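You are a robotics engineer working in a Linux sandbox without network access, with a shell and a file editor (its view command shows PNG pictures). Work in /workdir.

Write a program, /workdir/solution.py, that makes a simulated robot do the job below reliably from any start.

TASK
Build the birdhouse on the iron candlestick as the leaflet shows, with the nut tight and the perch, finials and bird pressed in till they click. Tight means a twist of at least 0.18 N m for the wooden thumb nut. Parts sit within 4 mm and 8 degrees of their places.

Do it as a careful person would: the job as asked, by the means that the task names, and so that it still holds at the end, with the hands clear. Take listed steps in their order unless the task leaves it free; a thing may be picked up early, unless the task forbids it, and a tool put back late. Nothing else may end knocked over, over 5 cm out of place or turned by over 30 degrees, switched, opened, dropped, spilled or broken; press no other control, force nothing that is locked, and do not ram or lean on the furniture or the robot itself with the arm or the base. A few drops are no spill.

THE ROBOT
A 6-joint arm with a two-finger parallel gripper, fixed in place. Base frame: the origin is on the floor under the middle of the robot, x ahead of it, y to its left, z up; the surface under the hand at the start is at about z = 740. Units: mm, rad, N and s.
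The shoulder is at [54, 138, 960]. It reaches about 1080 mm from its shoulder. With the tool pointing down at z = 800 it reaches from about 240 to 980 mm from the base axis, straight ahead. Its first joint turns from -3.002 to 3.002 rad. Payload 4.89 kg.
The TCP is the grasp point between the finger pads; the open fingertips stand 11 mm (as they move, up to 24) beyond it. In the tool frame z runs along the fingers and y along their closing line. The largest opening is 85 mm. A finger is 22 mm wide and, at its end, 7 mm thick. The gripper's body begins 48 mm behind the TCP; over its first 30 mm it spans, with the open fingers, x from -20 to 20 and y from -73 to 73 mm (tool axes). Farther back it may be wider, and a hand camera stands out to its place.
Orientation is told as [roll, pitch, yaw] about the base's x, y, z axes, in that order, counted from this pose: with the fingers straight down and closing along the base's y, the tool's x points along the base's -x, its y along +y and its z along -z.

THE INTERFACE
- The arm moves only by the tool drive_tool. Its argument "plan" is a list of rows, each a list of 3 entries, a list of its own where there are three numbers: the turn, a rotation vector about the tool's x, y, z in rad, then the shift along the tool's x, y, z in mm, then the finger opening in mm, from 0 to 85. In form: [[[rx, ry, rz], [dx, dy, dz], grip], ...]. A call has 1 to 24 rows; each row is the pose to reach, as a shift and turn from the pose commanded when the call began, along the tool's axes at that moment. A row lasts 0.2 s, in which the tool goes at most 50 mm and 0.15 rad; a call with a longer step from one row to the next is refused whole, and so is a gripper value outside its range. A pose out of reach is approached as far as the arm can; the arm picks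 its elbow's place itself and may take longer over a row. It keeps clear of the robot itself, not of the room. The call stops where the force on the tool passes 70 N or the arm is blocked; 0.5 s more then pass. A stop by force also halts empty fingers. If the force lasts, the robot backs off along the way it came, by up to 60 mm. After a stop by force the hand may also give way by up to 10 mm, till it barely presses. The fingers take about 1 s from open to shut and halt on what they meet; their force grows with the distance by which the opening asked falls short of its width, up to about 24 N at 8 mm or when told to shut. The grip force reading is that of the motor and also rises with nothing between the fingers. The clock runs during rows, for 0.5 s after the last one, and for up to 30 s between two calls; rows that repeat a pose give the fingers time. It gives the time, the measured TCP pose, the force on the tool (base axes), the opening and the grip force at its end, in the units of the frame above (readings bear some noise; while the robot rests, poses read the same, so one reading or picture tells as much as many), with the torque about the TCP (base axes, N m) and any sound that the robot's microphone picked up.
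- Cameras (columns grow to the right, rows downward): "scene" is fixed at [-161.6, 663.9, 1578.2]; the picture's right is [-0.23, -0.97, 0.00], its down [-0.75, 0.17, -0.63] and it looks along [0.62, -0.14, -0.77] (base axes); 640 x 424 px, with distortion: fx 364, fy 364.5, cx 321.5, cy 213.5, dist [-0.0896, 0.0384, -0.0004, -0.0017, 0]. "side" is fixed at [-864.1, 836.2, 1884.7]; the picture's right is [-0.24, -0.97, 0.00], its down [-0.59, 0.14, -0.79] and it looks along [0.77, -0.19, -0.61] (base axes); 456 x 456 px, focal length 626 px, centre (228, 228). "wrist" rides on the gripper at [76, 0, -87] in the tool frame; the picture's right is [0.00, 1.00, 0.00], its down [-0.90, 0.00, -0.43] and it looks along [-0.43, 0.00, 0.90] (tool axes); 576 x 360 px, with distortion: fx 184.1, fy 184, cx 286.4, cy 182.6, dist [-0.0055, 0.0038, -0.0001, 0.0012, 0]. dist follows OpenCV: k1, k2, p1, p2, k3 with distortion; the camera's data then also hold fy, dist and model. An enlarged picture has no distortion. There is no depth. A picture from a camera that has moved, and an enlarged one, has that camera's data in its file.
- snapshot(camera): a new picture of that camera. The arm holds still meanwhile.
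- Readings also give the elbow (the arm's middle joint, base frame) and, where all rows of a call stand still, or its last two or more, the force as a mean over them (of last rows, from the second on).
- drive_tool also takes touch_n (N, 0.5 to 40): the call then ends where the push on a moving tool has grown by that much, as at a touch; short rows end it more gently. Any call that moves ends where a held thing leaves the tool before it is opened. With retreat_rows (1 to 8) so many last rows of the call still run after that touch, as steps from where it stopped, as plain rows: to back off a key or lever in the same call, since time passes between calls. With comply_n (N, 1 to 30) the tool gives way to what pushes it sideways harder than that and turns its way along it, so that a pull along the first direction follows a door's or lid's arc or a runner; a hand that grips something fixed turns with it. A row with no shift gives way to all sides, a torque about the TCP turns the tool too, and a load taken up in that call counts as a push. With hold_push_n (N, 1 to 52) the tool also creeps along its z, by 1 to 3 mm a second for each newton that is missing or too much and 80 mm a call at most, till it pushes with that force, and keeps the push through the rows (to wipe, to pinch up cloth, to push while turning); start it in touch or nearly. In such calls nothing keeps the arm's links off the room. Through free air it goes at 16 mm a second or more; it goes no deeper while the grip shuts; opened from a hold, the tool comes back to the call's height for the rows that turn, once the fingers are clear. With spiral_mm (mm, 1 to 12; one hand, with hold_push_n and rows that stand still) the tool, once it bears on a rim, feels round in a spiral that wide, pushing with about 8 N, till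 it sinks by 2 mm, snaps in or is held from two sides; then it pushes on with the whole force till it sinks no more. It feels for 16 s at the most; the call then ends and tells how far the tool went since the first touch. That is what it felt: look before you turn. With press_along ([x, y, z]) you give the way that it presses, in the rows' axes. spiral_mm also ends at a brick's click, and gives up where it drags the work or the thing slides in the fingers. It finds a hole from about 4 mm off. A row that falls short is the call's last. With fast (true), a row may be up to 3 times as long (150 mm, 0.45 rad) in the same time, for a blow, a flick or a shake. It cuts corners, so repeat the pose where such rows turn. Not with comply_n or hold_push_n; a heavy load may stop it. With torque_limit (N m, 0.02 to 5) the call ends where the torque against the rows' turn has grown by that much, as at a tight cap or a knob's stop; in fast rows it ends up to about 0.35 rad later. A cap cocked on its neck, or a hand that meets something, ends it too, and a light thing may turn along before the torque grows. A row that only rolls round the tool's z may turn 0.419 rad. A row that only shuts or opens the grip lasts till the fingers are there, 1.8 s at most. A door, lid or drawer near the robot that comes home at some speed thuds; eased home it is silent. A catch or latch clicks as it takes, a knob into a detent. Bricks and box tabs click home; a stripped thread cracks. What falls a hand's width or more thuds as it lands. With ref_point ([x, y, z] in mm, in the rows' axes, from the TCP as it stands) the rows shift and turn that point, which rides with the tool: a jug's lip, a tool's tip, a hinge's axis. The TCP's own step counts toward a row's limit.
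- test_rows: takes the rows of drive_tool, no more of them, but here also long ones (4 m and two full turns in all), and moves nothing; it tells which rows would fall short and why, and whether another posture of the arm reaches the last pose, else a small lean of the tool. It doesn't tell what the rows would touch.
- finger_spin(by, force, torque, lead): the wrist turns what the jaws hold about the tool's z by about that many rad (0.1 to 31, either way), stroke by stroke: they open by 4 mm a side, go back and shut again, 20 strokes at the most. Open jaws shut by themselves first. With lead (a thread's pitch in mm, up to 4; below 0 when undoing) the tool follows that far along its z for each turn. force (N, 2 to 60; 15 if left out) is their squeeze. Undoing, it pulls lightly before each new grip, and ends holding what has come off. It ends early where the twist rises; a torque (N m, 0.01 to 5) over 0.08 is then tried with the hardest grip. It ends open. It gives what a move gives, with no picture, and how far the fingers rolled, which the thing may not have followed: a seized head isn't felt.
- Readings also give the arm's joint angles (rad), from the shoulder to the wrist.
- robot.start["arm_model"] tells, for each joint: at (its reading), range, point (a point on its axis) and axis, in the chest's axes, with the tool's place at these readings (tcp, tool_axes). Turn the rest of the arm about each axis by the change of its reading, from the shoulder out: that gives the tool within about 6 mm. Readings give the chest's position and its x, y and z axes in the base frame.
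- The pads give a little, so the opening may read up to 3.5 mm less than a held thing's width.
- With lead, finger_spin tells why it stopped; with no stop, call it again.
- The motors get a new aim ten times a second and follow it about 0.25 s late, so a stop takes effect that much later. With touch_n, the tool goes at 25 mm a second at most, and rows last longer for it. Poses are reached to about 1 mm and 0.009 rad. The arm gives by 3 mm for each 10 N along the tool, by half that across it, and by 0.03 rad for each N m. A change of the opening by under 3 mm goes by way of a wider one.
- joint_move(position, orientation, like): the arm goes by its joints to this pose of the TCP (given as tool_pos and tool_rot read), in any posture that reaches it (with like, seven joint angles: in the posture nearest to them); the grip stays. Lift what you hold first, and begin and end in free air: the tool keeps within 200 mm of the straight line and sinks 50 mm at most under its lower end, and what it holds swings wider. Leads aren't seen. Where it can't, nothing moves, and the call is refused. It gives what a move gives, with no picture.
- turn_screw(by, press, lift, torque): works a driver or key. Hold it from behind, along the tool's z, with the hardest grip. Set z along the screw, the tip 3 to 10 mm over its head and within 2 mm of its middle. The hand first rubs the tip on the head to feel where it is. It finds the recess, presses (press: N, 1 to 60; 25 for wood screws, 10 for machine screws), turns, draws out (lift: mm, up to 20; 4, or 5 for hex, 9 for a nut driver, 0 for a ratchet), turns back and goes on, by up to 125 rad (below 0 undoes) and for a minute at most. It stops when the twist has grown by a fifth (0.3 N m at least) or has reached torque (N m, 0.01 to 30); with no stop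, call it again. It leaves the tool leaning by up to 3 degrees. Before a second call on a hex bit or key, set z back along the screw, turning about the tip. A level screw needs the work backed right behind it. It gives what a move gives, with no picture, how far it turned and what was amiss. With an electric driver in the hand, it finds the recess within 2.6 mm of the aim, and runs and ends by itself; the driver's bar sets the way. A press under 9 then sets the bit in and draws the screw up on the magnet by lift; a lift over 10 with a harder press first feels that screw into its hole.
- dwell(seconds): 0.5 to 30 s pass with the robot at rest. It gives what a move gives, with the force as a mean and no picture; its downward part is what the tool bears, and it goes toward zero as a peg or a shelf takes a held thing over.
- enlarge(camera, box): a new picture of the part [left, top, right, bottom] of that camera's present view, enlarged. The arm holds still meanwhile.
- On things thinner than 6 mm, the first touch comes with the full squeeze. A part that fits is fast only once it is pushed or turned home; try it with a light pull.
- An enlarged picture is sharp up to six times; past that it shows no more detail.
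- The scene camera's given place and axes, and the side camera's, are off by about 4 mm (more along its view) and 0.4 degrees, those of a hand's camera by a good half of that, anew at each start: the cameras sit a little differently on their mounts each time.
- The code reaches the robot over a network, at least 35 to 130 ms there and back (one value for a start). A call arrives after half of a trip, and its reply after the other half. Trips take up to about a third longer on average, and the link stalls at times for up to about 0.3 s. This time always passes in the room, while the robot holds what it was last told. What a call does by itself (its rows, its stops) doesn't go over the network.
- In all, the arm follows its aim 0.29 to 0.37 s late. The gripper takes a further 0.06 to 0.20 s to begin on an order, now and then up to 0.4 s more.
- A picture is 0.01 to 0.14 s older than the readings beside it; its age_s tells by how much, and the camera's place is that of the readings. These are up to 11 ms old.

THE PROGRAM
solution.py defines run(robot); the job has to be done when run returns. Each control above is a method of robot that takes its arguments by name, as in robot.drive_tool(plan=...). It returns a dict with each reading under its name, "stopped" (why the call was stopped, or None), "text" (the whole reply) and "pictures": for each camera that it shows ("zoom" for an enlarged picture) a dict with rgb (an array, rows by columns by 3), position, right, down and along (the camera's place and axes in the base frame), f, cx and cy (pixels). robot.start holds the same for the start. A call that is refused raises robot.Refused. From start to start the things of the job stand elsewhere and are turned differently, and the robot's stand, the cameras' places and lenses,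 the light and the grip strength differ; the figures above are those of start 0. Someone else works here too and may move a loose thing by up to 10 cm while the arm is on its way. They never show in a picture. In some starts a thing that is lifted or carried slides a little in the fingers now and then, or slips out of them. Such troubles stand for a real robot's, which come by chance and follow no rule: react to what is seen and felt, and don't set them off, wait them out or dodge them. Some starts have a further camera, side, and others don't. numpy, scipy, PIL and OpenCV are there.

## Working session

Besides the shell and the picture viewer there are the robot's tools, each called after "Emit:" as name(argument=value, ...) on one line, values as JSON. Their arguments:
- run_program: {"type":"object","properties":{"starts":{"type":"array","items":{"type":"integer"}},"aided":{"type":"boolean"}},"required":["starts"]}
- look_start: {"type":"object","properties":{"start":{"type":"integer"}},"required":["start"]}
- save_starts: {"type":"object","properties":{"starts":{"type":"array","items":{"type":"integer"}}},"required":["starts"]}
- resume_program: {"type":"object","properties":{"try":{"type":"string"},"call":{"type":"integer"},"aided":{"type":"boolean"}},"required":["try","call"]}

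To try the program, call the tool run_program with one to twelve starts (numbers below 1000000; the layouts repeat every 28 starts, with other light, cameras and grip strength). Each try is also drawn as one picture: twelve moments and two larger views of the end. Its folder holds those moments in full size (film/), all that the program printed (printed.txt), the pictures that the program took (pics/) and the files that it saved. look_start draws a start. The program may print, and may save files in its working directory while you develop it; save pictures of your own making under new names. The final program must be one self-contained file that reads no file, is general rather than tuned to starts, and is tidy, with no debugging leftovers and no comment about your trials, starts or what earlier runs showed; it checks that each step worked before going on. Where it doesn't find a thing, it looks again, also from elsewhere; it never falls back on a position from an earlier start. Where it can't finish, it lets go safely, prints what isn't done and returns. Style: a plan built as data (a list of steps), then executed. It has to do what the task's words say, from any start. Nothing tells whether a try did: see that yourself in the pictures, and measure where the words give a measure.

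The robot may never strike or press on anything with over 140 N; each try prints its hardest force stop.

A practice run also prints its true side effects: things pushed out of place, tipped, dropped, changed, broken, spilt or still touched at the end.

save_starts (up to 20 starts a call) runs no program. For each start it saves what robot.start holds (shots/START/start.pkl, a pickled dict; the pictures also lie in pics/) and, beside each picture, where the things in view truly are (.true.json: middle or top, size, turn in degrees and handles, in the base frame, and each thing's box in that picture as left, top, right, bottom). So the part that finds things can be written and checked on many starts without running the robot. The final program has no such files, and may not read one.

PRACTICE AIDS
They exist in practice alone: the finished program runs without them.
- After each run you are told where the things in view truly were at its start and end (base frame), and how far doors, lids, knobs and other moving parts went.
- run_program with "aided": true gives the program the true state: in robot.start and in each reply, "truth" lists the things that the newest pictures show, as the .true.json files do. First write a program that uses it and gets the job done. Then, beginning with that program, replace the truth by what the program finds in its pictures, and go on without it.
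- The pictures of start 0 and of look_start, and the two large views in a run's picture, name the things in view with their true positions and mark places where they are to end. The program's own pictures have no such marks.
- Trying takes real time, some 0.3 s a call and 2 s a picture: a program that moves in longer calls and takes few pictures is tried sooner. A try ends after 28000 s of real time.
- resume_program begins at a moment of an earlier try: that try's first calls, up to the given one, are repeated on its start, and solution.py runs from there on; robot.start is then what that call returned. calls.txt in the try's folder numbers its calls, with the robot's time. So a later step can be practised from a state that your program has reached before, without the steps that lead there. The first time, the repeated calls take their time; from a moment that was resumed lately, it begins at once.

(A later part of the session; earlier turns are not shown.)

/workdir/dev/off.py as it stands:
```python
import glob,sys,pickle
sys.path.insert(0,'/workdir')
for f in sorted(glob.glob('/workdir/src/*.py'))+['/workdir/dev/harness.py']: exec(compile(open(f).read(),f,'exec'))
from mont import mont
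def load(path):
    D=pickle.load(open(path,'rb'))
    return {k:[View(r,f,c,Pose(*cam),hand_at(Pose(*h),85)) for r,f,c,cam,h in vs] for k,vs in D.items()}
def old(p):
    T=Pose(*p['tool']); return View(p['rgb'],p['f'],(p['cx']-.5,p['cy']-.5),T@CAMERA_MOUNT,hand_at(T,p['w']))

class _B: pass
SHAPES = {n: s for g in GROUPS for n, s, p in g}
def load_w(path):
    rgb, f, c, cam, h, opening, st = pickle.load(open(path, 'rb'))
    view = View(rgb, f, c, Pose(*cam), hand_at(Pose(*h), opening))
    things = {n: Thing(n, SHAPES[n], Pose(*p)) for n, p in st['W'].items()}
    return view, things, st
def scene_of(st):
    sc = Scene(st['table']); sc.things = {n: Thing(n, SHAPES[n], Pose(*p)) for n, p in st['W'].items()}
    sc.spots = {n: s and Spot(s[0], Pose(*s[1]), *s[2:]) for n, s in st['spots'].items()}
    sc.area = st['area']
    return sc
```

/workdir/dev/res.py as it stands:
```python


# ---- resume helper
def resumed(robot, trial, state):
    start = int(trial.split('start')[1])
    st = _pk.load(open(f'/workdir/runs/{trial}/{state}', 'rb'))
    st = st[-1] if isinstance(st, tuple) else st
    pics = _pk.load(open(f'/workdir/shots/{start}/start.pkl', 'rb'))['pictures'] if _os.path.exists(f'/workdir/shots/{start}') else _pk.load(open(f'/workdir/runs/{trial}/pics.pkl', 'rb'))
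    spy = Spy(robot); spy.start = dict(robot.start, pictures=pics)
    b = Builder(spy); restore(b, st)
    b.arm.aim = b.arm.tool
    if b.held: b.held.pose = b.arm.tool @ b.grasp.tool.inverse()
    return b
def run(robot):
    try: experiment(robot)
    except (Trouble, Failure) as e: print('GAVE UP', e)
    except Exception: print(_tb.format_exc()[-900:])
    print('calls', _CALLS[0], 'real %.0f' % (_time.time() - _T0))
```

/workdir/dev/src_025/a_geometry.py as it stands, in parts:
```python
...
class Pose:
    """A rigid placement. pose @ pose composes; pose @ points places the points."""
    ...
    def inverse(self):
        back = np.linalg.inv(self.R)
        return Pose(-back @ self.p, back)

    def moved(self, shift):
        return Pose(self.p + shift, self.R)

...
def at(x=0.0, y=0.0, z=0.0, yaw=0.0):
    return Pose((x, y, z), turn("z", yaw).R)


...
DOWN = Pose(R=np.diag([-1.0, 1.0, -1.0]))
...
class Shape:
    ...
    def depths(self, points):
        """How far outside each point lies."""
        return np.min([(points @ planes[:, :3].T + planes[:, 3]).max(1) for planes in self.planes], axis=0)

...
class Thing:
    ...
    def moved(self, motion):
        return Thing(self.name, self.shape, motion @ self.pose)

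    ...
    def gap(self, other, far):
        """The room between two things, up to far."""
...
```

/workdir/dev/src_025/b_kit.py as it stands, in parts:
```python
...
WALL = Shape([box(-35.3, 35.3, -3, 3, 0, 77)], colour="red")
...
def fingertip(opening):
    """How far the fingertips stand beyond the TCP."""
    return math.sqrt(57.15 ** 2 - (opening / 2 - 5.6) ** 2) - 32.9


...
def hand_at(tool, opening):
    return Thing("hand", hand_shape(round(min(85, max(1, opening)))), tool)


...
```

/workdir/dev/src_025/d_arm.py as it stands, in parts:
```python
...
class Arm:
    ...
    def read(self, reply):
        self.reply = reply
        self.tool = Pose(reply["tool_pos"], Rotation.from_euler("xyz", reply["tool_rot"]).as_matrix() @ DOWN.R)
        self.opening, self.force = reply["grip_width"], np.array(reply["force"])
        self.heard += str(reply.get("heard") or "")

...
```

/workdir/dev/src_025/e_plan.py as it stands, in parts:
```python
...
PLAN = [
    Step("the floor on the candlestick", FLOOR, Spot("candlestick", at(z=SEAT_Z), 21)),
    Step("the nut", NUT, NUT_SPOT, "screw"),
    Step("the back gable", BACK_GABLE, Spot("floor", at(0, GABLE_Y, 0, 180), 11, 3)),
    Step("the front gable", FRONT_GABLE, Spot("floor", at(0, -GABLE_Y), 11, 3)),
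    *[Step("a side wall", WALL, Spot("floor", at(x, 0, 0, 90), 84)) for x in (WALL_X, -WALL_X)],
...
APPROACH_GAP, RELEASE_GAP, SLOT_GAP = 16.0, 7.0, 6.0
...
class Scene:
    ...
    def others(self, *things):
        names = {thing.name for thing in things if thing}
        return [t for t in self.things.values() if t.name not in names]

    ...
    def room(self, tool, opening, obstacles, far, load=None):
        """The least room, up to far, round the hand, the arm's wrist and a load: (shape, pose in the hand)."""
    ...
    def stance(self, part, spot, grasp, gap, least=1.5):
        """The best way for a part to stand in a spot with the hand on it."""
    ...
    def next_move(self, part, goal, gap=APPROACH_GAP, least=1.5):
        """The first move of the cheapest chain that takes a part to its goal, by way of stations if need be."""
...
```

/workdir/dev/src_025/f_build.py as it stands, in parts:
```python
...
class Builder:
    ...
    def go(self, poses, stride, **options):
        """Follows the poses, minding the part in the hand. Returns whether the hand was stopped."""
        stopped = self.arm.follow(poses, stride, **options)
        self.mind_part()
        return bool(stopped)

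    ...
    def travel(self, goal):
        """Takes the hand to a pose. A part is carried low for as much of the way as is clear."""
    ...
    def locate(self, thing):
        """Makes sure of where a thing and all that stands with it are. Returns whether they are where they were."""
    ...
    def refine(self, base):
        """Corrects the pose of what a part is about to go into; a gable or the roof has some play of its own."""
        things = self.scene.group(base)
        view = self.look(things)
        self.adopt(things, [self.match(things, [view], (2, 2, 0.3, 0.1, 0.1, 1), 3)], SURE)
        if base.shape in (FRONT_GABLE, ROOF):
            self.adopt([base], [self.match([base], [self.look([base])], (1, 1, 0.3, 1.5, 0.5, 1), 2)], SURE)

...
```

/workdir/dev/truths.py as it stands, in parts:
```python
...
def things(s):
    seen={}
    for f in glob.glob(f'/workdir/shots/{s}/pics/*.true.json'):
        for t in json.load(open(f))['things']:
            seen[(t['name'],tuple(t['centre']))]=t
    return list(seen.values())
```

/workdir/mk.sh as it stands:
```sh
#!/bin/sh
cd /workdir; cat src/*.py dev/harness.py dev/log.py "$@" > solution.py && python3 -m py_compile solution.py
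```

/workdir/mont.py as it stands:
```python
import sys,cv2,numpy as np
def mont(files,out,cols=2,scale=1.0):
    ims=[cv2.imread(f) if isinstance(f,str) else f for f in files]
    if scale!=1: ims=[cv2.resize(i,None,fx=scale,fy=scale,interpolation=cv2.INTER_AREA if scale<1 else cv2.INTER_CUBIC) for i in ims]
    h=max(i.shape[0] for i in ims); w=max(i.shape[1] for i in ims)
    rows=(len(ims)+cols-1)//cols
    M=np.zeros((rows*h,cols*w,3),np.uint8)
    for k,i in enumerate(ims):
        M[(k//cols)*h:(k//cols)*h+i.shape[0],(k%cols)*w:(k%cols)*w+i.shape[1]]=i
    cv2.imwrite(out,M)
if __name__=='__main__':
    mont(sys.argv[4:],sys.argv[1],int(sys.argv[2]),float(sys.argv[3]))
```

View /tmp/m.png

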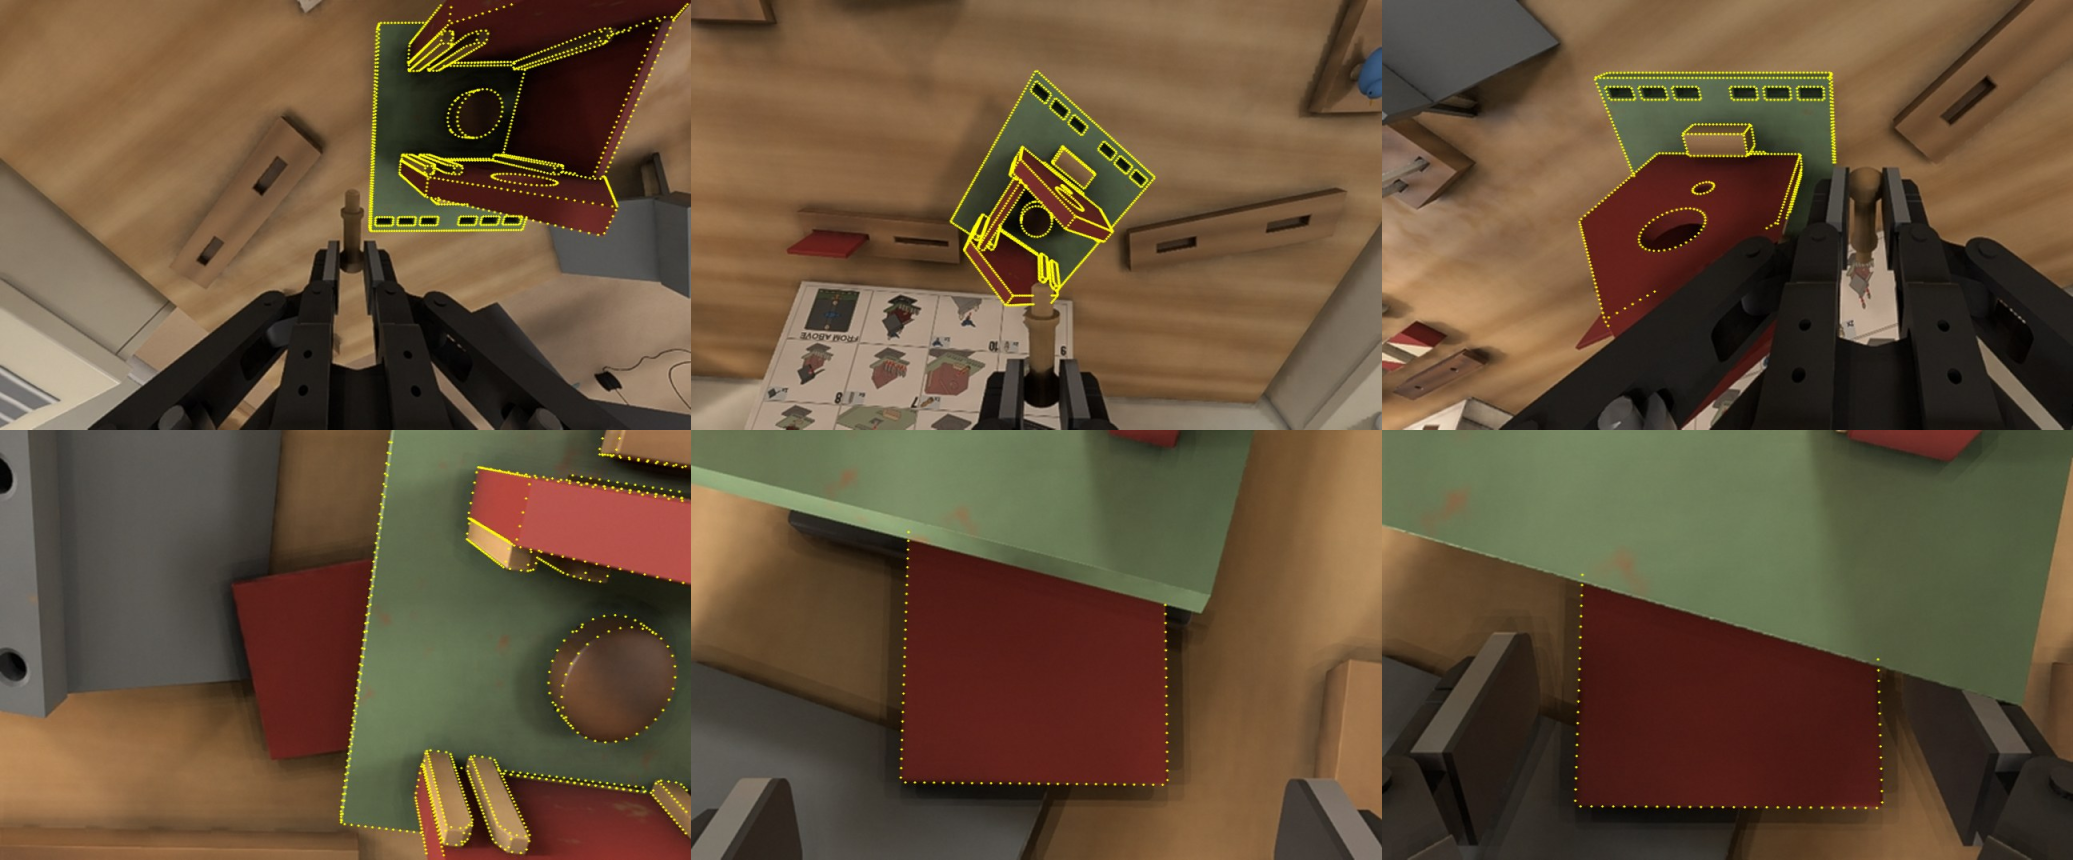

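```bash
cd /workdir; grep -n "thud\|STEP 1[3-6]\|LET GO\|RECOVERED\|PICK" runs/025_start11/log.txt | cut -c1-150 | sed -n 1,40p; sed -n '/LET GO wall/,/STEP 6/p' runs/025_start11/log.txt | grep -v '^    #' | cut -c1-130 | head -30
```

```text
23:PICK floor -> candlestick cost 1.8 off 0 lean 0 w71 play 0 real 256
53:PICK nut -> floor cost 2.0 off 0 lean 0 w34 play 0 real 308
65:LET GO nut at [365. 529.  78.]
84:RECOVERED found nut at [364. 535. 748.] up [-0. -0.  1.] in None
85:PICK nut -> floor cost 2.2 off 0 lean 0 w34 play 0 real 384
117:PICK back gable -> floor cost 2.2 off 30 lean 0 w12 play 0 real 567
152:PICK front gable -> floor cost 0.9 off 0 lean 0 w12 play 0 real 624
182:PICK wall 1 -> floor cost 0.9 off 0 lean -0 w6 play 0 real 668
197:LET GO wall 1 at [654. 472. 150.]
220:RECOVERED found wall 1 at [617. 468. 741.] up [ 0.04 -1.    0.01] in None
221:PICK wall 1 -> None cost 10.4 off 34 lean -0 w77 play 0 real 790
229:PICK wall 2 -> floor cost 0.9 off 0 lean -0 w6 play 0 real 814
271:PICK perch -> front gable cost 1.6 off 30 lean 0 w16 play 0 real 896
310:PICK picket 6 -> floor cost 2.9 off 25 lean -0 w6 play 0 real 972
345:STEP 13 call 380
346:PICK roof -> floor cost 0.9 off 0 lean -0 w19 play 0 real 1035
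378:STEP 14 call 415
379:PICK finial 1 -> roof cost 0.1 off 0 lean 0 w17 play 0 real 1081
412:STEP 16 call 451
413:PICK bird -> roof cost 0.2 off 0 lean 0 w23 play 0 real 1139
424:LET GO bird at [220. 820. 121.]
444:RECOVERED found bird at [217. 832. 773.] up [-0.16 -0.98  0.13] in None
445:PICK bird -> roof cost 5.7 off 12 lean 9 w63 play 0 real 1227
453:    #501 t985.7 drive 1  p[210.0, 844.0, 792.2] F[-2.0, -1.1, 7.0] w33.0  thud 
475:RECOVERED found bird at [214. 836. 772.] up [ 0.13 -0.97  0.18] in None
476:PICK bird -> roof cost 6.1 off 22 lean -7 w63 play 0 real 1320
506:RECOVERED found bird at [200. 819. 775.] up [-0.07 -0.98 -0.19] in None
507:PICK bird -> None cost 6.4 off 11 lean 4 w14 play 0 real 1418
564:RECOVERED found bird at [298. 652. 752.] up [ 0.18 -0.98 -0.09] in None
565:PICK bird -> None cost 6.2 off 12 lean -10 w14 play 0 real 1560
607:PICK bird -> roof cost 6.3 off 41 lean -3 w63 play 0 real 1645
632:RECOVERED found bird at [310. 647. 751.] up [ 0.21 -0.97 -0.09] in None
633:PICK bird -> None cost 6.3 off 13 lean 12 w14 play 0 real 1730
670:PICK bird -> roof cost 6.7 off 56 lean -1 w63 play 0 real 1791
701:RECOVERED found bird at [306. 662. 753.] up [-0.07 -0.98 -0.2 ] in None
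702:PICK bird -> roof cost 8.3 off 13 lean 4 w63 play 0 real 1866
732:RECOVERED found bird at [316. 663. 752.] up [ 0.21 -0.97 -0.07] in None
733:PICK bird -> None cost 6.4 off 13 lean 12 w14 play 0 real 1943
802:RECOVERED found bird at [295. 654. 750.] up [ 0.09 -0.97  0.21] in None
803:PICK bird -> roof cost 5.6 off 13 lean -5 w63 play 0 real 2093
LET GO wall 1 at [654. 472. 150.]
  !! travel Trouble the wall 1 slipped out
RECOVER wall 1 656.3 472.0 810.4 / 1.2 -0.9 -85.0
  v45 pin_down wall 1 ok 0.70 0.70 0.69 0.68 0.67 | 0.2 1.3 -0.1 / 0.2 -0.3 3.1
  v49 settle wall 1 FAIL 0.51 0.51 | 0.0 0.0 0.0 / -0.0 0.0 0.0
  v53 pin_down wall rack FAIL 0.41 0.41 | 0.0 0.0 0.0 / 0.0 -0.0 0.0
  v57 pin_down roof ok 0.70 0.70 | -0.1 0.7 0.2 / 0.0 -0.0 0.0
  v61 pin_down candlestick ok 0.54 0.52 | -0.2 -0.4 -0.1 / -0.0 0.1 0.1
RECOVERED found wall 1 at [617. 468. 741.] up [ 0.04 -1.    0.01] in None
PICK wall 1 -> None cost 10.4 off 34 lean -0 w77 play 0 real 790
  v62 locate wall 1 FAIL 0.01 0.01 | 0.0 0.0 0.0 / -0.0 0.0 0.0
  v63 locate wall 1 FAIL 0.01 0.01 | 0.0 0.0 0.0 / -0.0 0.0 0.0
  v64 search wall 1 ok 0.63 0.94 0.92 0.84 0.82 | -50.8 26.2 36.0 / 7.5 -178.8 1.1
  !! pick Trouble the wall 1 has been moved
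PICK wall 2 -> floor cost 0.9 off 0 lean -0 w6 play 0 real 814
  v65 locate wall rack ok 0.57 0.57 | -0.5 -0.9 0.1 / -0.0 0.0 -0.0
  v66 pick wall 2 ok 0.59 | 0.4 -0.7 0.0 / -1.1 0.1 1.2
  v68 examine wall 2 ok 0.75 | 0.3 1.5 0.1 / 0.4 0.1 1.8
  snug 0.84 of 0.53
  v69 locate candlestick ok 0.72 0.72 | 0.2 0.1 -0.0 / -0.0 -0.0 -0.1
  snug 0.63 of 0.84
  v71 examine wall 2 ok 0.63 | -1.0 -2.8 0.4 / -1.6 -0.2 -1.5
  snug 0.57 of 0.84
  v72 locate candlestick ok 0.71 0.71 | -0.2 0.3 -0.1 / 0.0 0.0 0.0
  snug 0.57 of 0.57
  v73 refine candlestick ok 0.70 | 0.0 -0.3 0.1 / -0.0 -0.0 -0.0
  lined up for floor
  left 1.2 -0.3 0.3 / 0.0 -0.2 -0.1
  v74 check wall 2 ok 0.85 0.85 | -0.4 0.1 -0.1 / -0.3 0.4 0.2
  check True 0.3 0.5
```

```bash
cd /workdir; for d in runs/0[12]*; do case $d in runs/025*) continue;; esac; [ -f $d/log.txt ] && grep -H -B1 "slipped out" $d/log.txt | grep "drive" | cut -c1-150; done | tail -40
```

```text
runs/019_start7/log.txt-    #142 t363.1 drive 5  p[362.5, 969.1, 914.3] F[0.4, 0.4, 0.5] w0.0 stopped in row 5: the held thing left the tool; the comm
runs/022_start3/log.txt-    #64 t109.7 drive 4  p[171.3, 839.0, 849.5] F[-0.3, -0.1, -1.7] w0.2 stopped in row 3: the held thing left the tool; the co
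runs/023_start0/log.txt-    #171 t410.2 drive 2  p[605.8, 518.0, 892.3] F[-0.4, -0.6, 0.1] w0.1   
runs/023_start3/log.txt-    #121 t181.9 drive 10  p[411.5, 449.6, 815.7] F[-0.3, -0.1, -0.1] w0.0 stopped in row 10: the held thing left the tool; the
runs/023_start7/log.txt-    #962 t2163.2 drive 11  p[659.8, 351.5, 1015.5] F[0.8, 0.9, -0.4] w0.0 stopped in row 7: the held thing left the tool; the 
runs/024_start0/log.txt-    #364 t729.6 drive 16  p[568.0, 383.3, 1000.9] F[-0.1, 0.1, 0.3] w0.0 stopped in row 12: the held thing left the tool; the 
runs/024_start0/log.txt-    #486 t942.7 drive 2  p[755.1, 386.5, 861.4] F[-0.8, 0.2, 0.2] w0.2   
runs/024_start3/log.txt-    #378 t749.4 drive 2  p[623.7, 291.1, 863.1] F[0.8, -0.9, -0.4] w0.2   
runs/024_start7/log.txt-    #38 t85.4 drive 3  p[381.1, 732.7, 773.8] F[-0.9, 0.6, -0.4] w0.0 stopped in row 3: the held thing left the tool; the comm
runs/024_start9/log.txt-    #387 t786.8 drive 24  p[705.7, 322.0, 972.7] F[-0.7, 1.2, 0.0] w0.0 stopped in row 11: the held thing left the tool; the c
runs/024_start9/log.txt-    #736 t1313.1 drive 9  p[214.5, 744.0, 1079.8] F[0.0, -0.4, 0.6] w0.0   
```

```bash
cd /workdir; sed -n 444,456p runs/025_start11/log.txt | cut -c1-150; ls runs/025_start11/v*pick_bird* | head -3;  ls runs/025_start11/v*locate_bird* | head -3; python3 mont.py /tmp/m.png 3 0.8 runs/025_start11/v04[2-5]_* runs/025_start11/v064_* $(ls runs/025_start11/v*pick_bird* | sed -n 2p) $(ls runs/025_start11/v*locate_bird* | sed -n 1,2p)  $(ls runs/025_start11/v*pin_down_bird* | sed -n 5p)
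```

```text
RECOVERED found bird at [217. 832. 773.] up [-0.16 -0.98  0.13] in None
PICK bird -> roof cost 5.7 off 12 lean 9 w63 play 0 real 1227
    #492 t975.9 drive 14  p[224.7, 845.1, 882.5] F[0.3, 0.9, 0.7] w79.6   
    #493 t977.0 drive 2  p[224.5, 845.0, 853.9] F[0.1, 0.8, 0.1] w79.6   
  v119 locate bird ok 0.84 0.83 | 0.4 -0.1 0.1 / -0.1 -0.4 0.0
    #496 t979.8 drive 4  p[215.7, 843.7, 805.5] F[-0.6, -0.4, 0.5] w79.6   
    #497 t981.4 drive 4 {'touch_n': 6} p[211.7, 843.1, 787.7] F[0.1, 0.3, -0.2] w79.6   
  v120 pick bird ok 0.83 | -0.2 0.0 0.3 / -0.1 -0.1 0.3
    #500 t983.5 drive 1  p[210.2, 843.8, 788.9] F[0.0, -0.2, -0.1] w79.6   
    #501 t985.7 drive 1  p[210.0, 844.0, 792.2] F[-2.0, -1.1, 7.0] w33.0  thud 
    #502 t987.8 drive 1  p[210.1, 843.9, 792.0] F[0.0, 0.1, 1.0] w79.7   
    #503 t989.6 drive 5  p[221.4, 843.6, 848.0] F[1.1, -0.1, -0.7] w79.7   
  !! pick Trouble the bird could not be grasped
runs/025_start11/v106_pick_bird.jpg
runs/025_start11/v120_pick_bird.jpg
runs/025_start11/v134_pick_bird.jpg
runs/025_start11/v119_locate_bird.jpg
runs/025_start11/v133_locate_bird.jpg
runs/025_start11/v147_locate_bird.jpg
```

View /tmp/m.png

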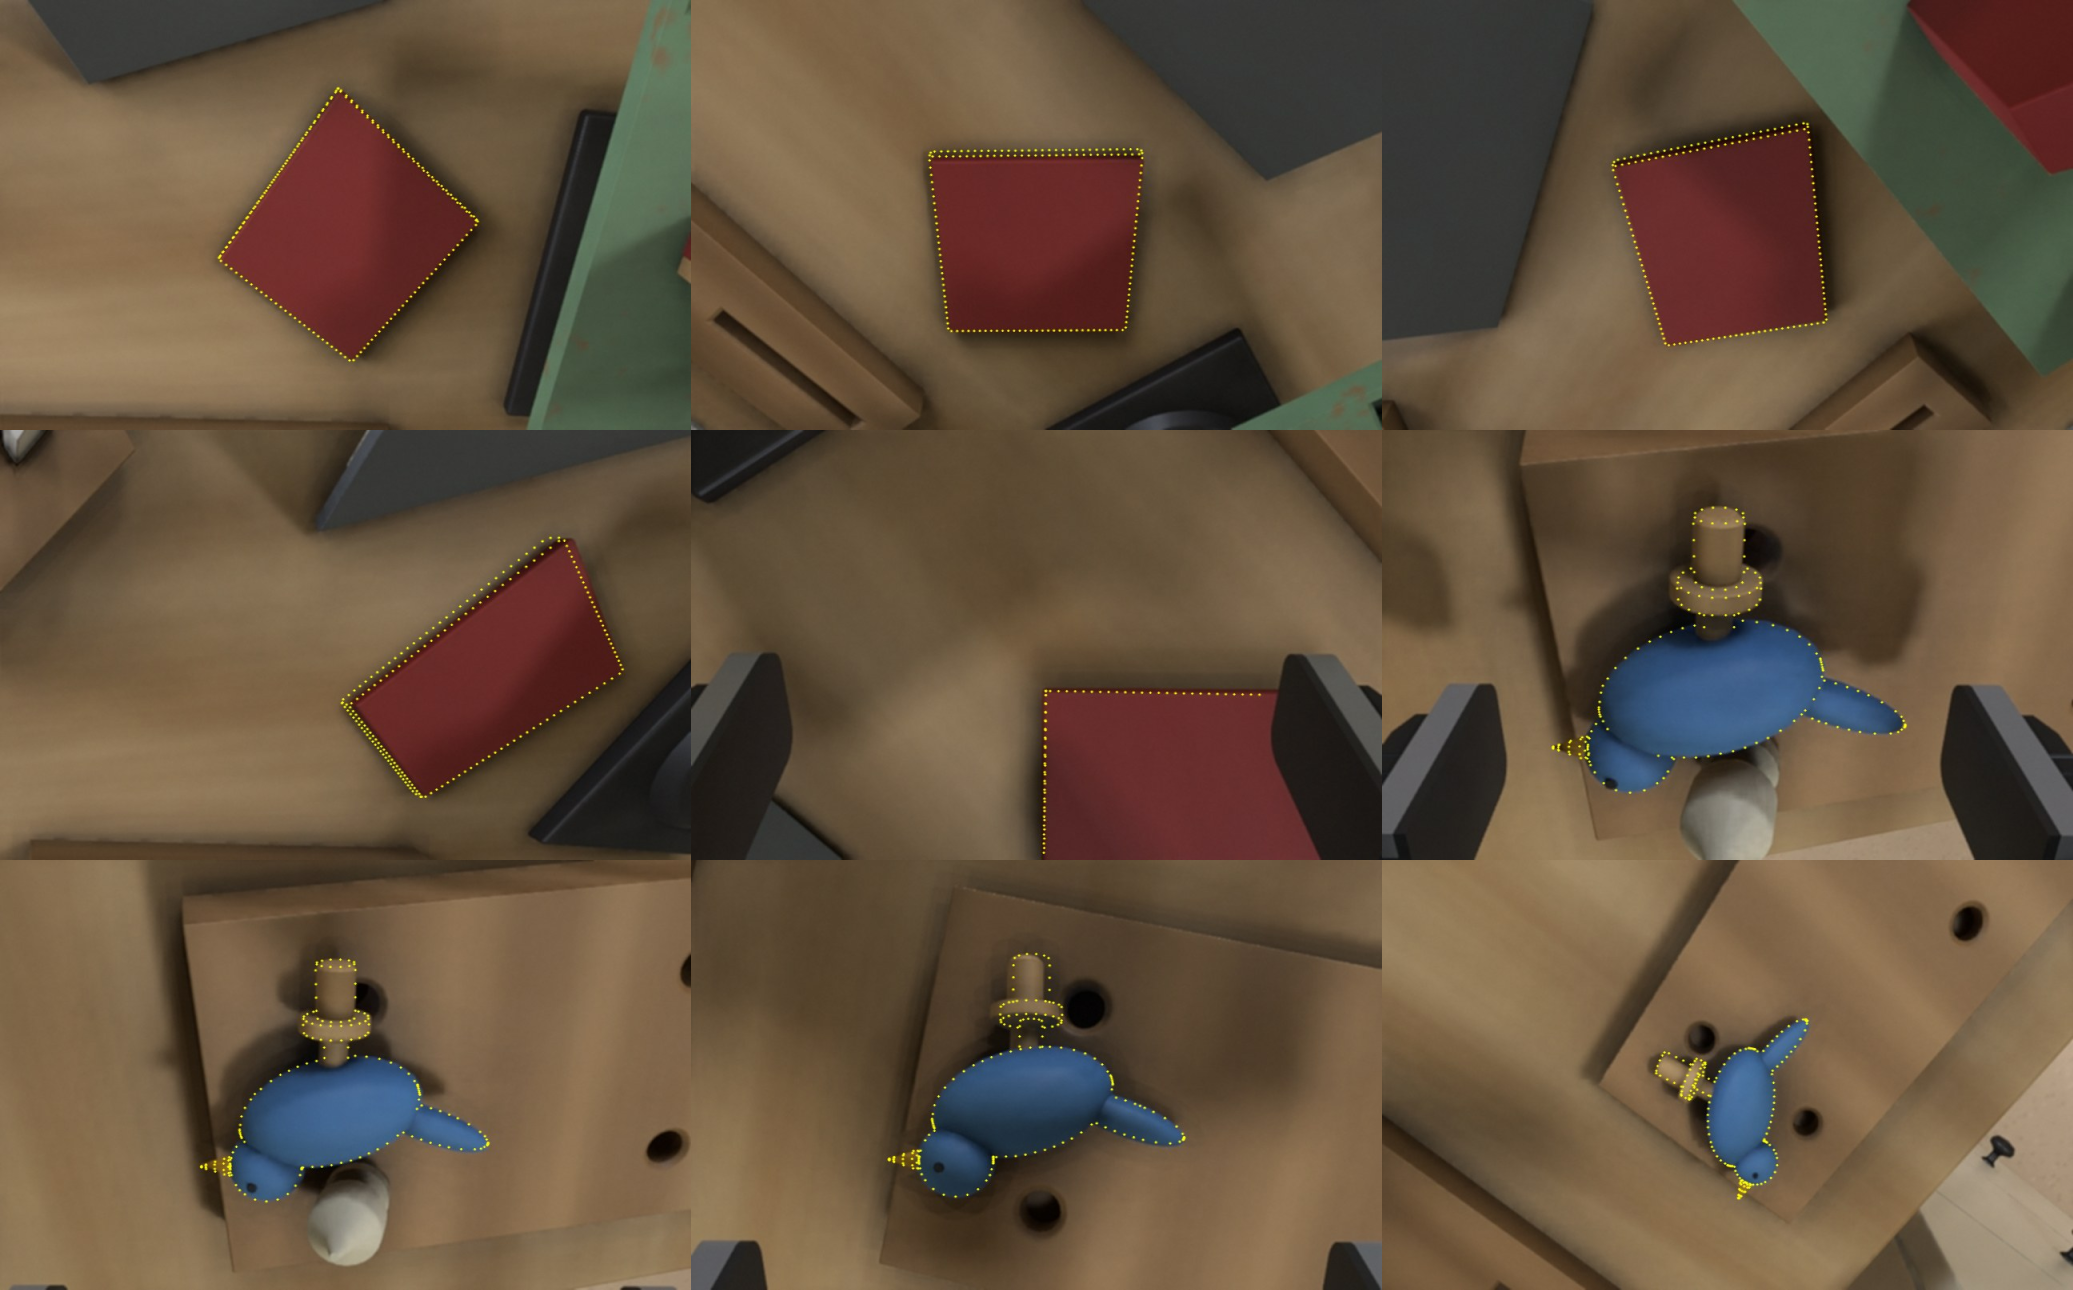

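```bash
cd /workdir; cat > dev/p6.py <<'EOF'
exec(open('/workdir/dev/off.py').read())
import time
# picket beside rack
v, T, st = load_w('/workdir/runs/025_start4/w0805.pkl'); sc = scene_of(st); part = sc.things['picket 6']
print('gap picket-rack', part.gap(sc.things['picket rack'], 30))
m = sc.next_move(part, PLAN[7].spot) or sc.next_move(part, PLAN[7].spot, RELEASE_GAP, 0.5)
tool = part.pose @ m.stance.same @ m.grasp.tool
print(m.opening, tool.p, [(t.name, round(hand_at(tool, m.opening).gap(t, 9), 1)) for t in sc.others() if hand_at(tool, m.opening).gap(t, 9) < 9])
print('actual tool vs plan', (tool.inverse() @ Pose((692.2, 352.4, 776.9))).p.round(1))
# wall under floor
v, T, st = load_w('/workdir/runs/025_start5/w0431.pkl'); sc = scene_of(st); part = sc.things['wall 2']
tool = v.hand.pose; load = (WALL, tool.inverse() @ part.pose); obst = sc.others(part)
t0 = time.time()
for name, d in (('up', Z), ('back', -tool.R[:, 2])):
    print(name, [round(sc.room(tool.moved(Z * 11 + d * k), 70, obst, 25, load), 1) for k in range(0, 200, 12)])
print((time.time() - t0) / 34)
EOF
python3 dev/p6.py
```

```text
gap picket-rack 12.438835008053331
13.0 [687.36 348.01 767.59] [('roof', np.float64(8.0)), ('picket rack', np.float64(2.8)), ('picket 4', np.float64(3.5)), ('picket 5', np.float64(3.1)), ('picket 6', np.float64(3.5))]
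actual tool vs plan [ -0.6   0.2 -11.4]
up [np.float64(1.0), np.float64(1.0), np.float64(0.9), np.float64(-3.1), np.float64(-6.0), np.float64(-6.0), np.float64(-5.1), np.float64(-5.1), np.float64(-5.2), np.float64(-5.2), np.float64(-5.3), np.float64(-5.3), np.float64(-5.4), np.float64(0.8), np.float64(6.5), np.float64(11.7), np.float64(18.0)]
back [np.float64(1.0), np.float64(2.1), np.float64(4.8), np.float64(9.5), np.float64(2.2), np.float64(-3.9), np.float64(-4.0), np.float64(3.5), np.float64(8.9), np.float64(18.0), 25, 25, 25, 25, 25, 25, 25]
0.00386505267199348
```

```bash
cd /workdir; cat >> dev/p6.py <<'EOF'
v, T, st = load_w('/workdir/runs/025_start4/w0805.pkl'); sc = scene_of(st); part = sc.things['picket 6']
tool = part.pose @ m.stance.same @ m.grasp.tool
for k in range(0, 44, 4):
    h = hand_at(tool @ at(z=-k), 12.5)
    print(k, [(t.name, round(float(h.gap(t, 9)), 1)) for t in sc.others() if h.gap(t, 9) < 7])
h = hand_at(tool @ at(z=-11.4), 12.5)
for t in sc.others():
    if h.gap(t, 9) < 6:
        P = h.pose.inverse() @ t.pose @ t.shape.points; d = h.shape.depths(P); print(t.name, P[d.argmin()].round(1), d.min().round(1))
EOF
python3 dev/p6.py | tail -16; grep -n "touch_n': 6" runs/025_start4/log.txt | tail -18 | cut -c1-110
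```

```text
back [np.float64(1.0), np.float64(2.1), np.float64(4.8), np.float64(9.5), np.float64(2.2), np.float64(-3.9), np.float64(-4.0), np.float64(3.5), np.float64(8.9), np.float64(18.0), 25, 25, 25, 25, 25, 25, 25]
0.004326813361224006
0 [('picket rack', 3.3), ('picket 4', 3.5), ('picket 5', 3.1), ('picket 6', 3.0)]
4 [('picket rack', 3.3), ('picket 4', 3.5), ('picket 5', 5.0), ('picket 6', 3.0)]
8 [('picket rack', 3.3), ('picket 4', 3.5), ('picket 5', 6.8), ('picket 6', 3.0)]
12 [('picket rack', 3.3), ('picket 4', 3.5), ('picket 6', 3.0)]
16 [('picket rack', 3.3), ('picket 4', 3.5), ('picket 6', 3.0)]
20 [('picket rack', 3.3), ('picket 4', 3.4), ('picket 6', 5.3)]
24 [('picket rack', 4.9), ('picket 4', 2.6)]
28 [('picket 4', 3.1)]
32 [('picket 4', 5.0)]
36 []
40 []
picket rack [-13.7 -15.9  13.8] 3.3
picket 4 [-17.  -35.2 -35.6] 3.5
picket 6 [-12.    3.   19.5] 3.0
738:    #807 t1533.1 drive 4 {'touch_n': 6} p[692.2, 352.4, 776.9] F[0.6, -0.3, 0.1] w12.5 stopped in row 4: t
767:    #843 t1611.0 drive 4 {'touch_n': 6} p[692.8, 352.3, 777.0] F[-0.5, 0.7, 0.8] w12.6 stopped in row 4: t
796:    #879 t1690.2 drive 4 {'touch_n': 6} p[691.6, 352.6, 776.6] F[-0.1, -0.3, 1.1] w13.0 stopped in row 4: 
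824:    #914 t1766.7 drive 4 {'touch_n': 6} p[692.5, 351.8, 777.0] F[-1.6, 0.2, 1.5] w12.2 stopped in row 4: t
852:    #949 t1848.8 drive 4 {'touch_n': 6} p[688.8, 349.8, 776.9] F[0.2, -0.5, 0.0] w13.2 stopped in row 4: t
880:    #984 t1924.7 drive 4 {'touch_n': 6} p[692.5, 352.6, 776.8] F[0.3, 1.6, 0.7] w13.1 stopped in row 4: th
910:    #1021 t2003.6 drive 4 {'touch_n': 6} p[691.9, 352.8, 776.8] F[-0.7, 1.0, 0.9] w12.8 stopped in row 4: 
939:    #1057 t2081.8 drive 4 {'touch_n': 6} p[691.8, 351.6, 777.0] F[-0.1, -0.3, 0.8] w13.1 stopped in row 4:
968:    #1093 t2158.8 drive 4 {'touch_n': 6} p[689.8, 350.3, 776.9] F[0.1, -0.4, 0.5] w13.0 stopped in row 4: 
997:    #1129 t2236.1 drive 4 {'touch_n': 6} p[692.7, 353.1, 776.9] F[-0.3, 0.1, 0.7] w13.0 stopped in row 4: 
1026:    #1165 t2314.5 drive 4 {'touch_n': 6} p[681.2, 342.1, 775.5] F[-0.7, -0.4, 1.1] w12.5 stopped in row 4
1055:    #1201 t2394.8 drive 4 {'touch_n': 6} p[690.1, 350.5, 776.7] F[-0.3, -0.2, 1.2] w12.6 stopped in row 4
1083:    #1236 t2469.2 drive 4 {'touch_n': 6} p[690.2, 350.1, 777.0] F[-0.5, 0.3, 0.6] w12.9 stopped in row 4:
1112:    #1272 t2550.6 drive 4 {'touch_n': 6} p[689.8, 350.5, 776.9] F[0.9, -0.5, 0.5] w13.2 stopped in row 4:
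1141:    #1308 t2629.1 drive 4 {'touch_n': 6} p[690.0, 350.6, 776.8] F[-0.5, -0.2, 0.7] w13.8 stopped in row 4
1169:    #1343 t2707.3 drive 4 {'touch_n': 6} p[690.3, 350.5, 777.0] F[-0.7, 0.2, 0.4] w12.7 stopped in row 4:
1196:    #1377 t2782.5 drive 4 {'touch_n': 6} p[709.8, 229.0, 797.2] F[-0.3, 0.1, 0.7] w22.1   
1229:    #1412 t2834.3 drive 4 {'touch_n': 6} p[593.7, 390.9, 838.9] F[0.5, -0.6, -0.4] w34.8   
```

```bash
cd /workdir; ls runs/024_start2/step0[23]*; cat > dev/x4.py <<'EOF'


def experiment(robot):
    b = resumed(robot, '024_start2', STATE); arm, sc = b.arm, b.scene
    floor = sc.things['floor']
    for name, opening, ds in (('y', 12, (-1.5, 0.7, 1.5, 2.5, 4, 6, 9, 13, 18)), ('x', 12, (-1.5, 0.7, 2, 4, 7, 10)), ('y', 50, (-1.5, 0.7, 2.5, 6, 9, 13, 18))):
        arm.grip = opening
        def tool(d, z):
            off = opening / 2 + 6.6 if name == 'y' else 11
            ways = [floor.pose @ at(-76 - off - d, -20, z + fingertip(opening), yaw) @ DOWN for yaw in ((90, 270) if name == 'y' else (0, 180))]
            return min(ways, key=posture_cost)
        b.travel(tool(0, 50)); b.locate(floor); b.refine(floor)
        out = []
        for d in ds:
            b.go([tool(d, 8)], 15); b.go([tool(d, 3)], 5); b.go([tool(d, 3)], 5)
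            hit = b.go([tool(d, -55)], 2.5, touch_n=3)
            loc = floor.pose.inverse() @ arm.tool.p
            off = arm.opening / 2 + 6.6 if name == 'y' else 11
            out.append('%.1f:%.1f%s' % (-76 - off - loc[0], fingertip(arm.opening) - loc[2], '' if hit else '*'))
            b.go([Pose(np.r_[arm.tool.p[:2], tool(d, 8).p[2]], arm.aim.R)], 15)
        print(name, opening, ' '.join(out))
EOF
st=$(basename $(ls runs/024_start2/step02*)); echo "STATE='$st'" >> dev/x4.py; ./mk.sh dev/res.py dev/x4.py; ls shots | tr '\n' ' '
```

```text
runs/024_start2/step02_98.pkl
runs/024_start2/step03_132.pkl
0 1 10 11 12 13 2 3 4 5 6 7 8 9 
```

Emit:
resume_program(try="024_start2", call=98)

```text
start 2: the program ran to its end; ended at 513 s after 128 calls; force stops 0; side effects: none; picture: runs/026_start2/film.png
truly, at the start (base frame, mm): iron candlestick middle [633.0, 570.0, 787.0], turned -56.0 degrees; birdhouse floor middle [389.0, 611.0, 753.0], turned 31.0 degrees; plain back gable middle [420.0, 837.0, 815.0], turned -42.0 degrees; front gable middle [527.0, 741.0, 816.0], turned -42.0 degrees; side wall middle [770.0, 459.0, 784.0], turned -44.0 degrees; side wall middle [847.0, 383.0, 784.0], turned -44.0 degrees; birdhouse roof middle [610.0, 321.0, 786.0], turned 144.0 degrees; fence picket middle [686.0, 163.0, 773.0], turned -23.0 degrees; fence picket middle [706.0, 209.0, 773.0], turned -23.0 degrees; fence picket middle [726.0, 255.0, 773.0], turned -23.0 degrees; fence picket middle [730.0, 144.0, 773.0], turned -23.0 degrees; fence picket middle [750.0, 190.0, 773.0], turned -23.0 degrees; fence picket middle [770.0, 236.0, 773.0], turned -23.0 degrees; wooden thumb nut middle [481.0, 486.0, 749.0], turned -117.0 degrees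; pine perch middle [237.0, 738.0, 777.0], turned -31.0 degrees; ridge finial middle [278.0, 807.0, 774.0], turned -31.0 degrees
truly, at the end (base frame, mm): iron candlestick middle [633.0, 569.0, 787.0], turned -55.0 degrees; birdhouse floor middle [614.0, 557.0, 828.0], turned -56.0 degrees; plain back gable middle [420.0, 837.0, 815.0], turned -42.0 degrees; front gable middle [527.0, 741.0, 816.0], turned -42.0 degrees; side wall middle [770.0, 459.0, 784.0], turned -44.0 degrees; side wall middle [847.0, 383.0, 784.0], turned -44.0 degrees; birdhouse roof middle [610.0, 321.0, 786.0], turned 144.0 degrees; fence picket middle [686.0, 163.0, 773.0], turned -23.0 degrees; fence picket middle [706.0, 209.0, 773.0], turned -23.0 degrees; fence picket middle [726.0, 255.0, 773.0], turned -23.0 degrees; fence picket middle [730.0, 144.0, 773.0], turned -23.0 degrees; fence picket middle [750.0, 190.0, 773.0], turned -23.0 degrees; fence picket middle [770.0, 236.0, 773.0], turned -23.0 degrees; wooden thumb nut middle [633.0, 569.0, 836.0], turned -100.0 degrees; pine perch middle [237.0, 738.0, 777.0], turned -31.0 degrees; ridge finial middle [278.0, 807.0, 774.0], turned -31.0 degrees
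y 12 -0.9:1.5 0.6:6.1 1.7:6.2 2.8:6.3 3.6:6.4 6.0:9.7 9.1:39.4 12.9:41.4 18.1:44.0
x 12 -1.4:0.3 0.3:39.1 2.3:42.6 4.6:54.7* 6.7:54.8* 9.4:54.8*
y 50 -1.2:0.5 1.0:6.1 2.4:6.0 6.3:8.3 8.6:39.0 13.2:41.6 18.6:44.3
calls 128 real 451
```

```bash
cd /workdir; grep -A8 "PICK floor" runs/024_start[2348]/log.txt | grep "touch_n\|w7[01]" | cut -c1-150; sed -n '/LET GO floor/,/STEP 1/p' runs/025_start10/log.txt | grep -v '^    #' | cut -c1-130 | head -50;  sed -n '/LET GO roof/,/STEP 14/p' runs/025_start12/log.txt | grep -v '^    #' | cut -c1-130 | head -50
```

```text
runs/024_start2/log.txt:PICK floor -> candlestick cost 1.8 off 0 lean -0 w71 play 0 real 211
runs/024_start2/log.txt-    #33 t75.7 drive 4 {'touch_n': 6} p[377.8, 630.2, 759.9] F[-0.4, 1.4, 0.8] w77.1   
runs/024_start2/log.txt-    #36 t78.9 drive 1  p[377.4, 630.3, 761.1] F[-0.5, -0.2, 4.7] w71.3   
runs/024_start2/log.txt-    #37 t80.2 drive 3  p[377.1, 630.5, 771.4] F[0.2, 0.1, -0.9] w71.3   
runs/024_start3/log.txt:PICK floor -> candlestick cost 1.9 off 0 lean 0 w71 play 0 real 193
runs/024_start3/log.txt-    #33 t73.1 drive 4 {'touch_n': 6} p[257.9, 652.8, 759.9] F[0.8, 0.0, -0.4] w77.3   
runs/024_start3/log.txt-    #36 t76.4 drive 1  p[257.8, 652.9, 761.1] F[0.3, 0.6, 4.4] w71.1   
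runs/024_start3/log.txt-    #37 t77.7 drive 3  p[258.5, 652.5, 771.2] F[-0.2, -0.6, -1.7] w71.1   
runs/024_start4/log.txt:PICK floor -> candlestick cost 1.9 off 0 lean -0 w71 play 0 real 208
runs/024_start4/log.txt-    #33 t74.1 drive 4 {'touch_n': 6} p[265.1, 618.1, 760.0] F[0.0, 0.1, 1.0] w77.2   
runs/024_start4/log.txt-    #36 t77.4 drive 1  p[265.2, 617.8, 760.6] F[-0.6, -0.8, 1.3] w71.0   
runs/024_start4/log.txt-    #37 t78.8 drive 3  p[265.3, 617.6, 771.4] F[0.6, 0.2, -1.9] w71.0   
runs/024_start8/log.txt:PICK floor -> candlestick cost 1.9 off 0 lean -0 w71 play 0 real 217
runs/024_start8/log.txt-    #33 t75.3 drive 4 {'touch_n': 6} p[340.5, 656.5, 760.0] F[-0.1, -0.7, -0.1] w77.3   
LET GO floor at [575. 714. 178.]
  !! travel Trouble the floor slipped out
RECOVER floor 574.4 713.1 910.7 / -0.0 0.1 -83.8
  v8 pin_down floor ok 0.68 0.49 | 0.3 1.1 -2.0 / -1.7 0.1 -0.4
  v12 settle floor FAIL  | 0.0 0.0 0.0 / -0.0 -0.0 0.0
  v16 pin_down gable rack ok 0.74 0.74 | -0.3 -0.0 0.2 / -0.0 0.0 -0.0
  v20 pin_down candlestick ok 0.65 0.65 | -0.2 -0.6 -0.1 / -0.0 0.1 -0.1
RECOVERED found floor at [511. 697. 778.] up [-0.   -0.48 -0.88] in None
PICK floor -> None cost 5.6 off 52 lean -29 w71 play 0 real 356
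  v21 locate floor ok 0.60 0.60 | 0.2 -0.2 -0.1 / 0.1 0.1 -0.0
  !! pick Trouble the floor could not be grasped
RECOVER floor 490.7 698.1 768.9 / -107.7 115.3 -29.5
  v25 pin_down floor ok 0.73 0.71 0.36 0.34 0.28 | -0.2 -0.1 -12.0 / -0.0 180.0 -0.0
  v29 settle floor FAIL  | 0.0 0.0 0.0 / 0.0 0.0 -0.0
  v33 pin_down gable rack ok 0.74 0.74 | 0.2 0.1 -0.1 / 0.0 -0.1 -0.1
  v37 pin_down candlestick ok 0.68 0.68 | 0.0 0.1 0.2 / -0.0 0.0 -0.1
RECOVERED found floor at [518. 697. 778.] up [ 0.    0.48 -0.87] in None
PICK floor -> None cost 5.6 off 52 lean -29 w71 play 0 real 430
  v38 locate floor ok 0.73 0.73 | -0.2 -0.1 0.0 / 0.0 -0.0 -0.1
  v39 pick floor ok 0.75 | 0.7 0.2 0.4 / 0.2 -0.3 0.0
  v41 examine floor ok 0.82 | 0.7 -0.2 0.8 / 0.9 -1.2 1.2
  snug 0.81 of 0.84
  snug 0.83 of 0.81
  lined up for None
  left 0.4 0.2 -0.3 / 0.0 -0.1 -0.0
  v42 check floor ok 0.69 0.69 | 0.2 -1.8 -0.4 / 0.0 0.0 -0.1
  check True 1.9 0.1
PICK floor -> candlestick cost 2.4 off 75 lean -0 w71 play 0 real 472
  v43 locate floor FAIL 0.37 0.37 | 0.0 0.0 0.0 / -0.0 -0.0 -0.0
  v44 locate floor FAIL 0.37 0.37 | 0.0 0.0 0.0 / -0.0 -0.0 -0.0
  v45 search floor FAIL  | 0.0 0.0 0.0 / -0.0 -0.0 -0.0
  !! locate Trouble the floor is not to be found
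RECOVER floor 362.9 573.9 815.9 / -100.8 41.7 100.7
  v49 pin_down floor ok 0.72 | -0.3 -0.1 0.2 / -0.0 0.1 0.0
  v53 settle floor ok 0.72 | 0.1 0.0 0.0 / -0.0 0.0 0.0
RECOVERED found floor at [388. 580. 816.] up [ 1.  0. -0.] in None
PICK floor -> candlestick cost 2.6 off 60 lean -0 w71 play 0 real 544
  v54 locate floor ok 0.69 0.69 | -0.2 -0.0 -0.2 / -0.0 -0.1 0.1
  v55 pick floor FAIL 0.25 | 0.0 0.0 0.0 / 0.0 0.0 0.0
  v57 examine floor ok 0.27 0.70 0.70 0.70 0.70 | 0.3 -0.4 -2.7 / -0.1 2.2 -0.3
  snug 0.74 of 0.81
  v58 locate candlestick ok 0.66 0.66 | 0.0 -0.1 -0.3 / 0.0 0.0 0.1
  snug 0.82 of 0.74
  v59 refine candlestick ok 0.67 | -0.2 -0.0 -0.1 / -0.0 0.0 -0.1
  lined up for candlestick
  left 0.2 -0.2 0.3 / 0.0 0.1 0.2
  v60 check floor ok 0.79 0.79 | 0.0 -0.4 0.5 / -0.1 -0.2 0.3
  check True 0.7 0.3
STEP 1 call 207
LET GO roof at [599. 527. 360.]
  !! travel Trouble the roof slipped out
RECOVER roof 598.9 526.3 1002.3 / 0.1 -0.0 -38.2
  v105 pin_down roof FAIL 0.41 0.31 0.27 | 0.0 0.0 0.0 / -0.0 0.0 0.0
  v109 pin_down roof FAIL 0.46 0.40 0.32 0.32 0.31 | 0.0 0.0 0.0 / -0.0 -0.0 -0.0
  v113 pin_down roof FAIL 0.38 0.31 0.30 0.28 0.27 | 0.0 0.0 0.0 / 0.0 0.0 0.0
  v117 pin_down roof ok 0.47 0.40 0.34 0.33 0.30 | 54.3 194.2 -16.2 / -15.3 65.2 70.9
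  v121 settle roof FAIL  | 0.0 0.0 0.0 / 0.0 0.0 0.0
  v125 pin_down leaflet ok 0.80 0.80 | -0.3 2.0 0.1 / 0.0 0.0 -0.1
  v129 pin_down wall rack ok 0.73 0.73 | -0.0 -0.6 0.0 / -0.0 -0.0 0.5
  v133 pin_down candlestick ok 0.65 0.66 | -0.1 0.1 -0.0 / 0.1 -0.1 0.1
RECOVERED found roof at [722. 564. 837.] up [-0.62 -0.76 -0.22] in None
PICK roof -> None cost 6.3 off 18 lean -16 w5 play 0 real 2004
  v134 locate roof ok 0.38 0.40 | -0.6 0.6 -0.3 / -0.4 -0.5 -0.2
  v135 pick roof ok 0.51 | 0.6 -0.7 0.4 / -1.2 0.5 0.6
  v137 examine roof ok 0.37 0.76 0.76 0.76 0.76 | 2.2 -4.5 2.4 / -6.5 0.2 7.0
  snug 0.85 of 0.84
  snug 0.64 of 0.85
  v139 examine roof ok 0.75 | 0.1 -0.1 -0.4 / -0.5 -0.1 -0.1
  snug 0.69 of 0.85
  snug 0.69 of 0.64
  lined up for None
  left 0.1 -0.5 -0.2 / -0.1 0.3 -0.1
  v140 check roof ok 0.65 0.65 | 0.5 0.2 -0.2 / 0.1 0.3 0.2
  check True 0.8 0.4
PICK roof -> floor cost 2.6 off 60 lean 0 w19 play 0 real 2083
  v141 locate roof ok 0.72 0.73 | 0.3 0.0 -0.1 / -0.0 -0.0 -0.1
  v142 pick roof ok 0.66 | -0.1 -0.1 0.0 / -0.0 0.0 -0.1
  v144 examine roof ok 0.76 | -0.2 -0.0 -0.0 / -0.1 0.1 -0.1
  snug 0.86 of 0.64
  v145 locate candlestick ok 0.63 0.63 | -0.1 -0.1 0.0 / -0.0 -0.0 0.1
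  snug 0.76 of 0.86
  v146 refine candlestick ok 0.63 | -0.0 0.4 0.0 / 0.0 0.0 -0.2
  lined up for floor
  left -0.0 0.2 -0.8 / 0.0 0.3 0.1
  v147 check roof ok 0.71 0.71 | -0.3 0.1 -0.6 / 0.1 0.3 0.1
  check True 0.6 0.3
STEP 14 call 796
```

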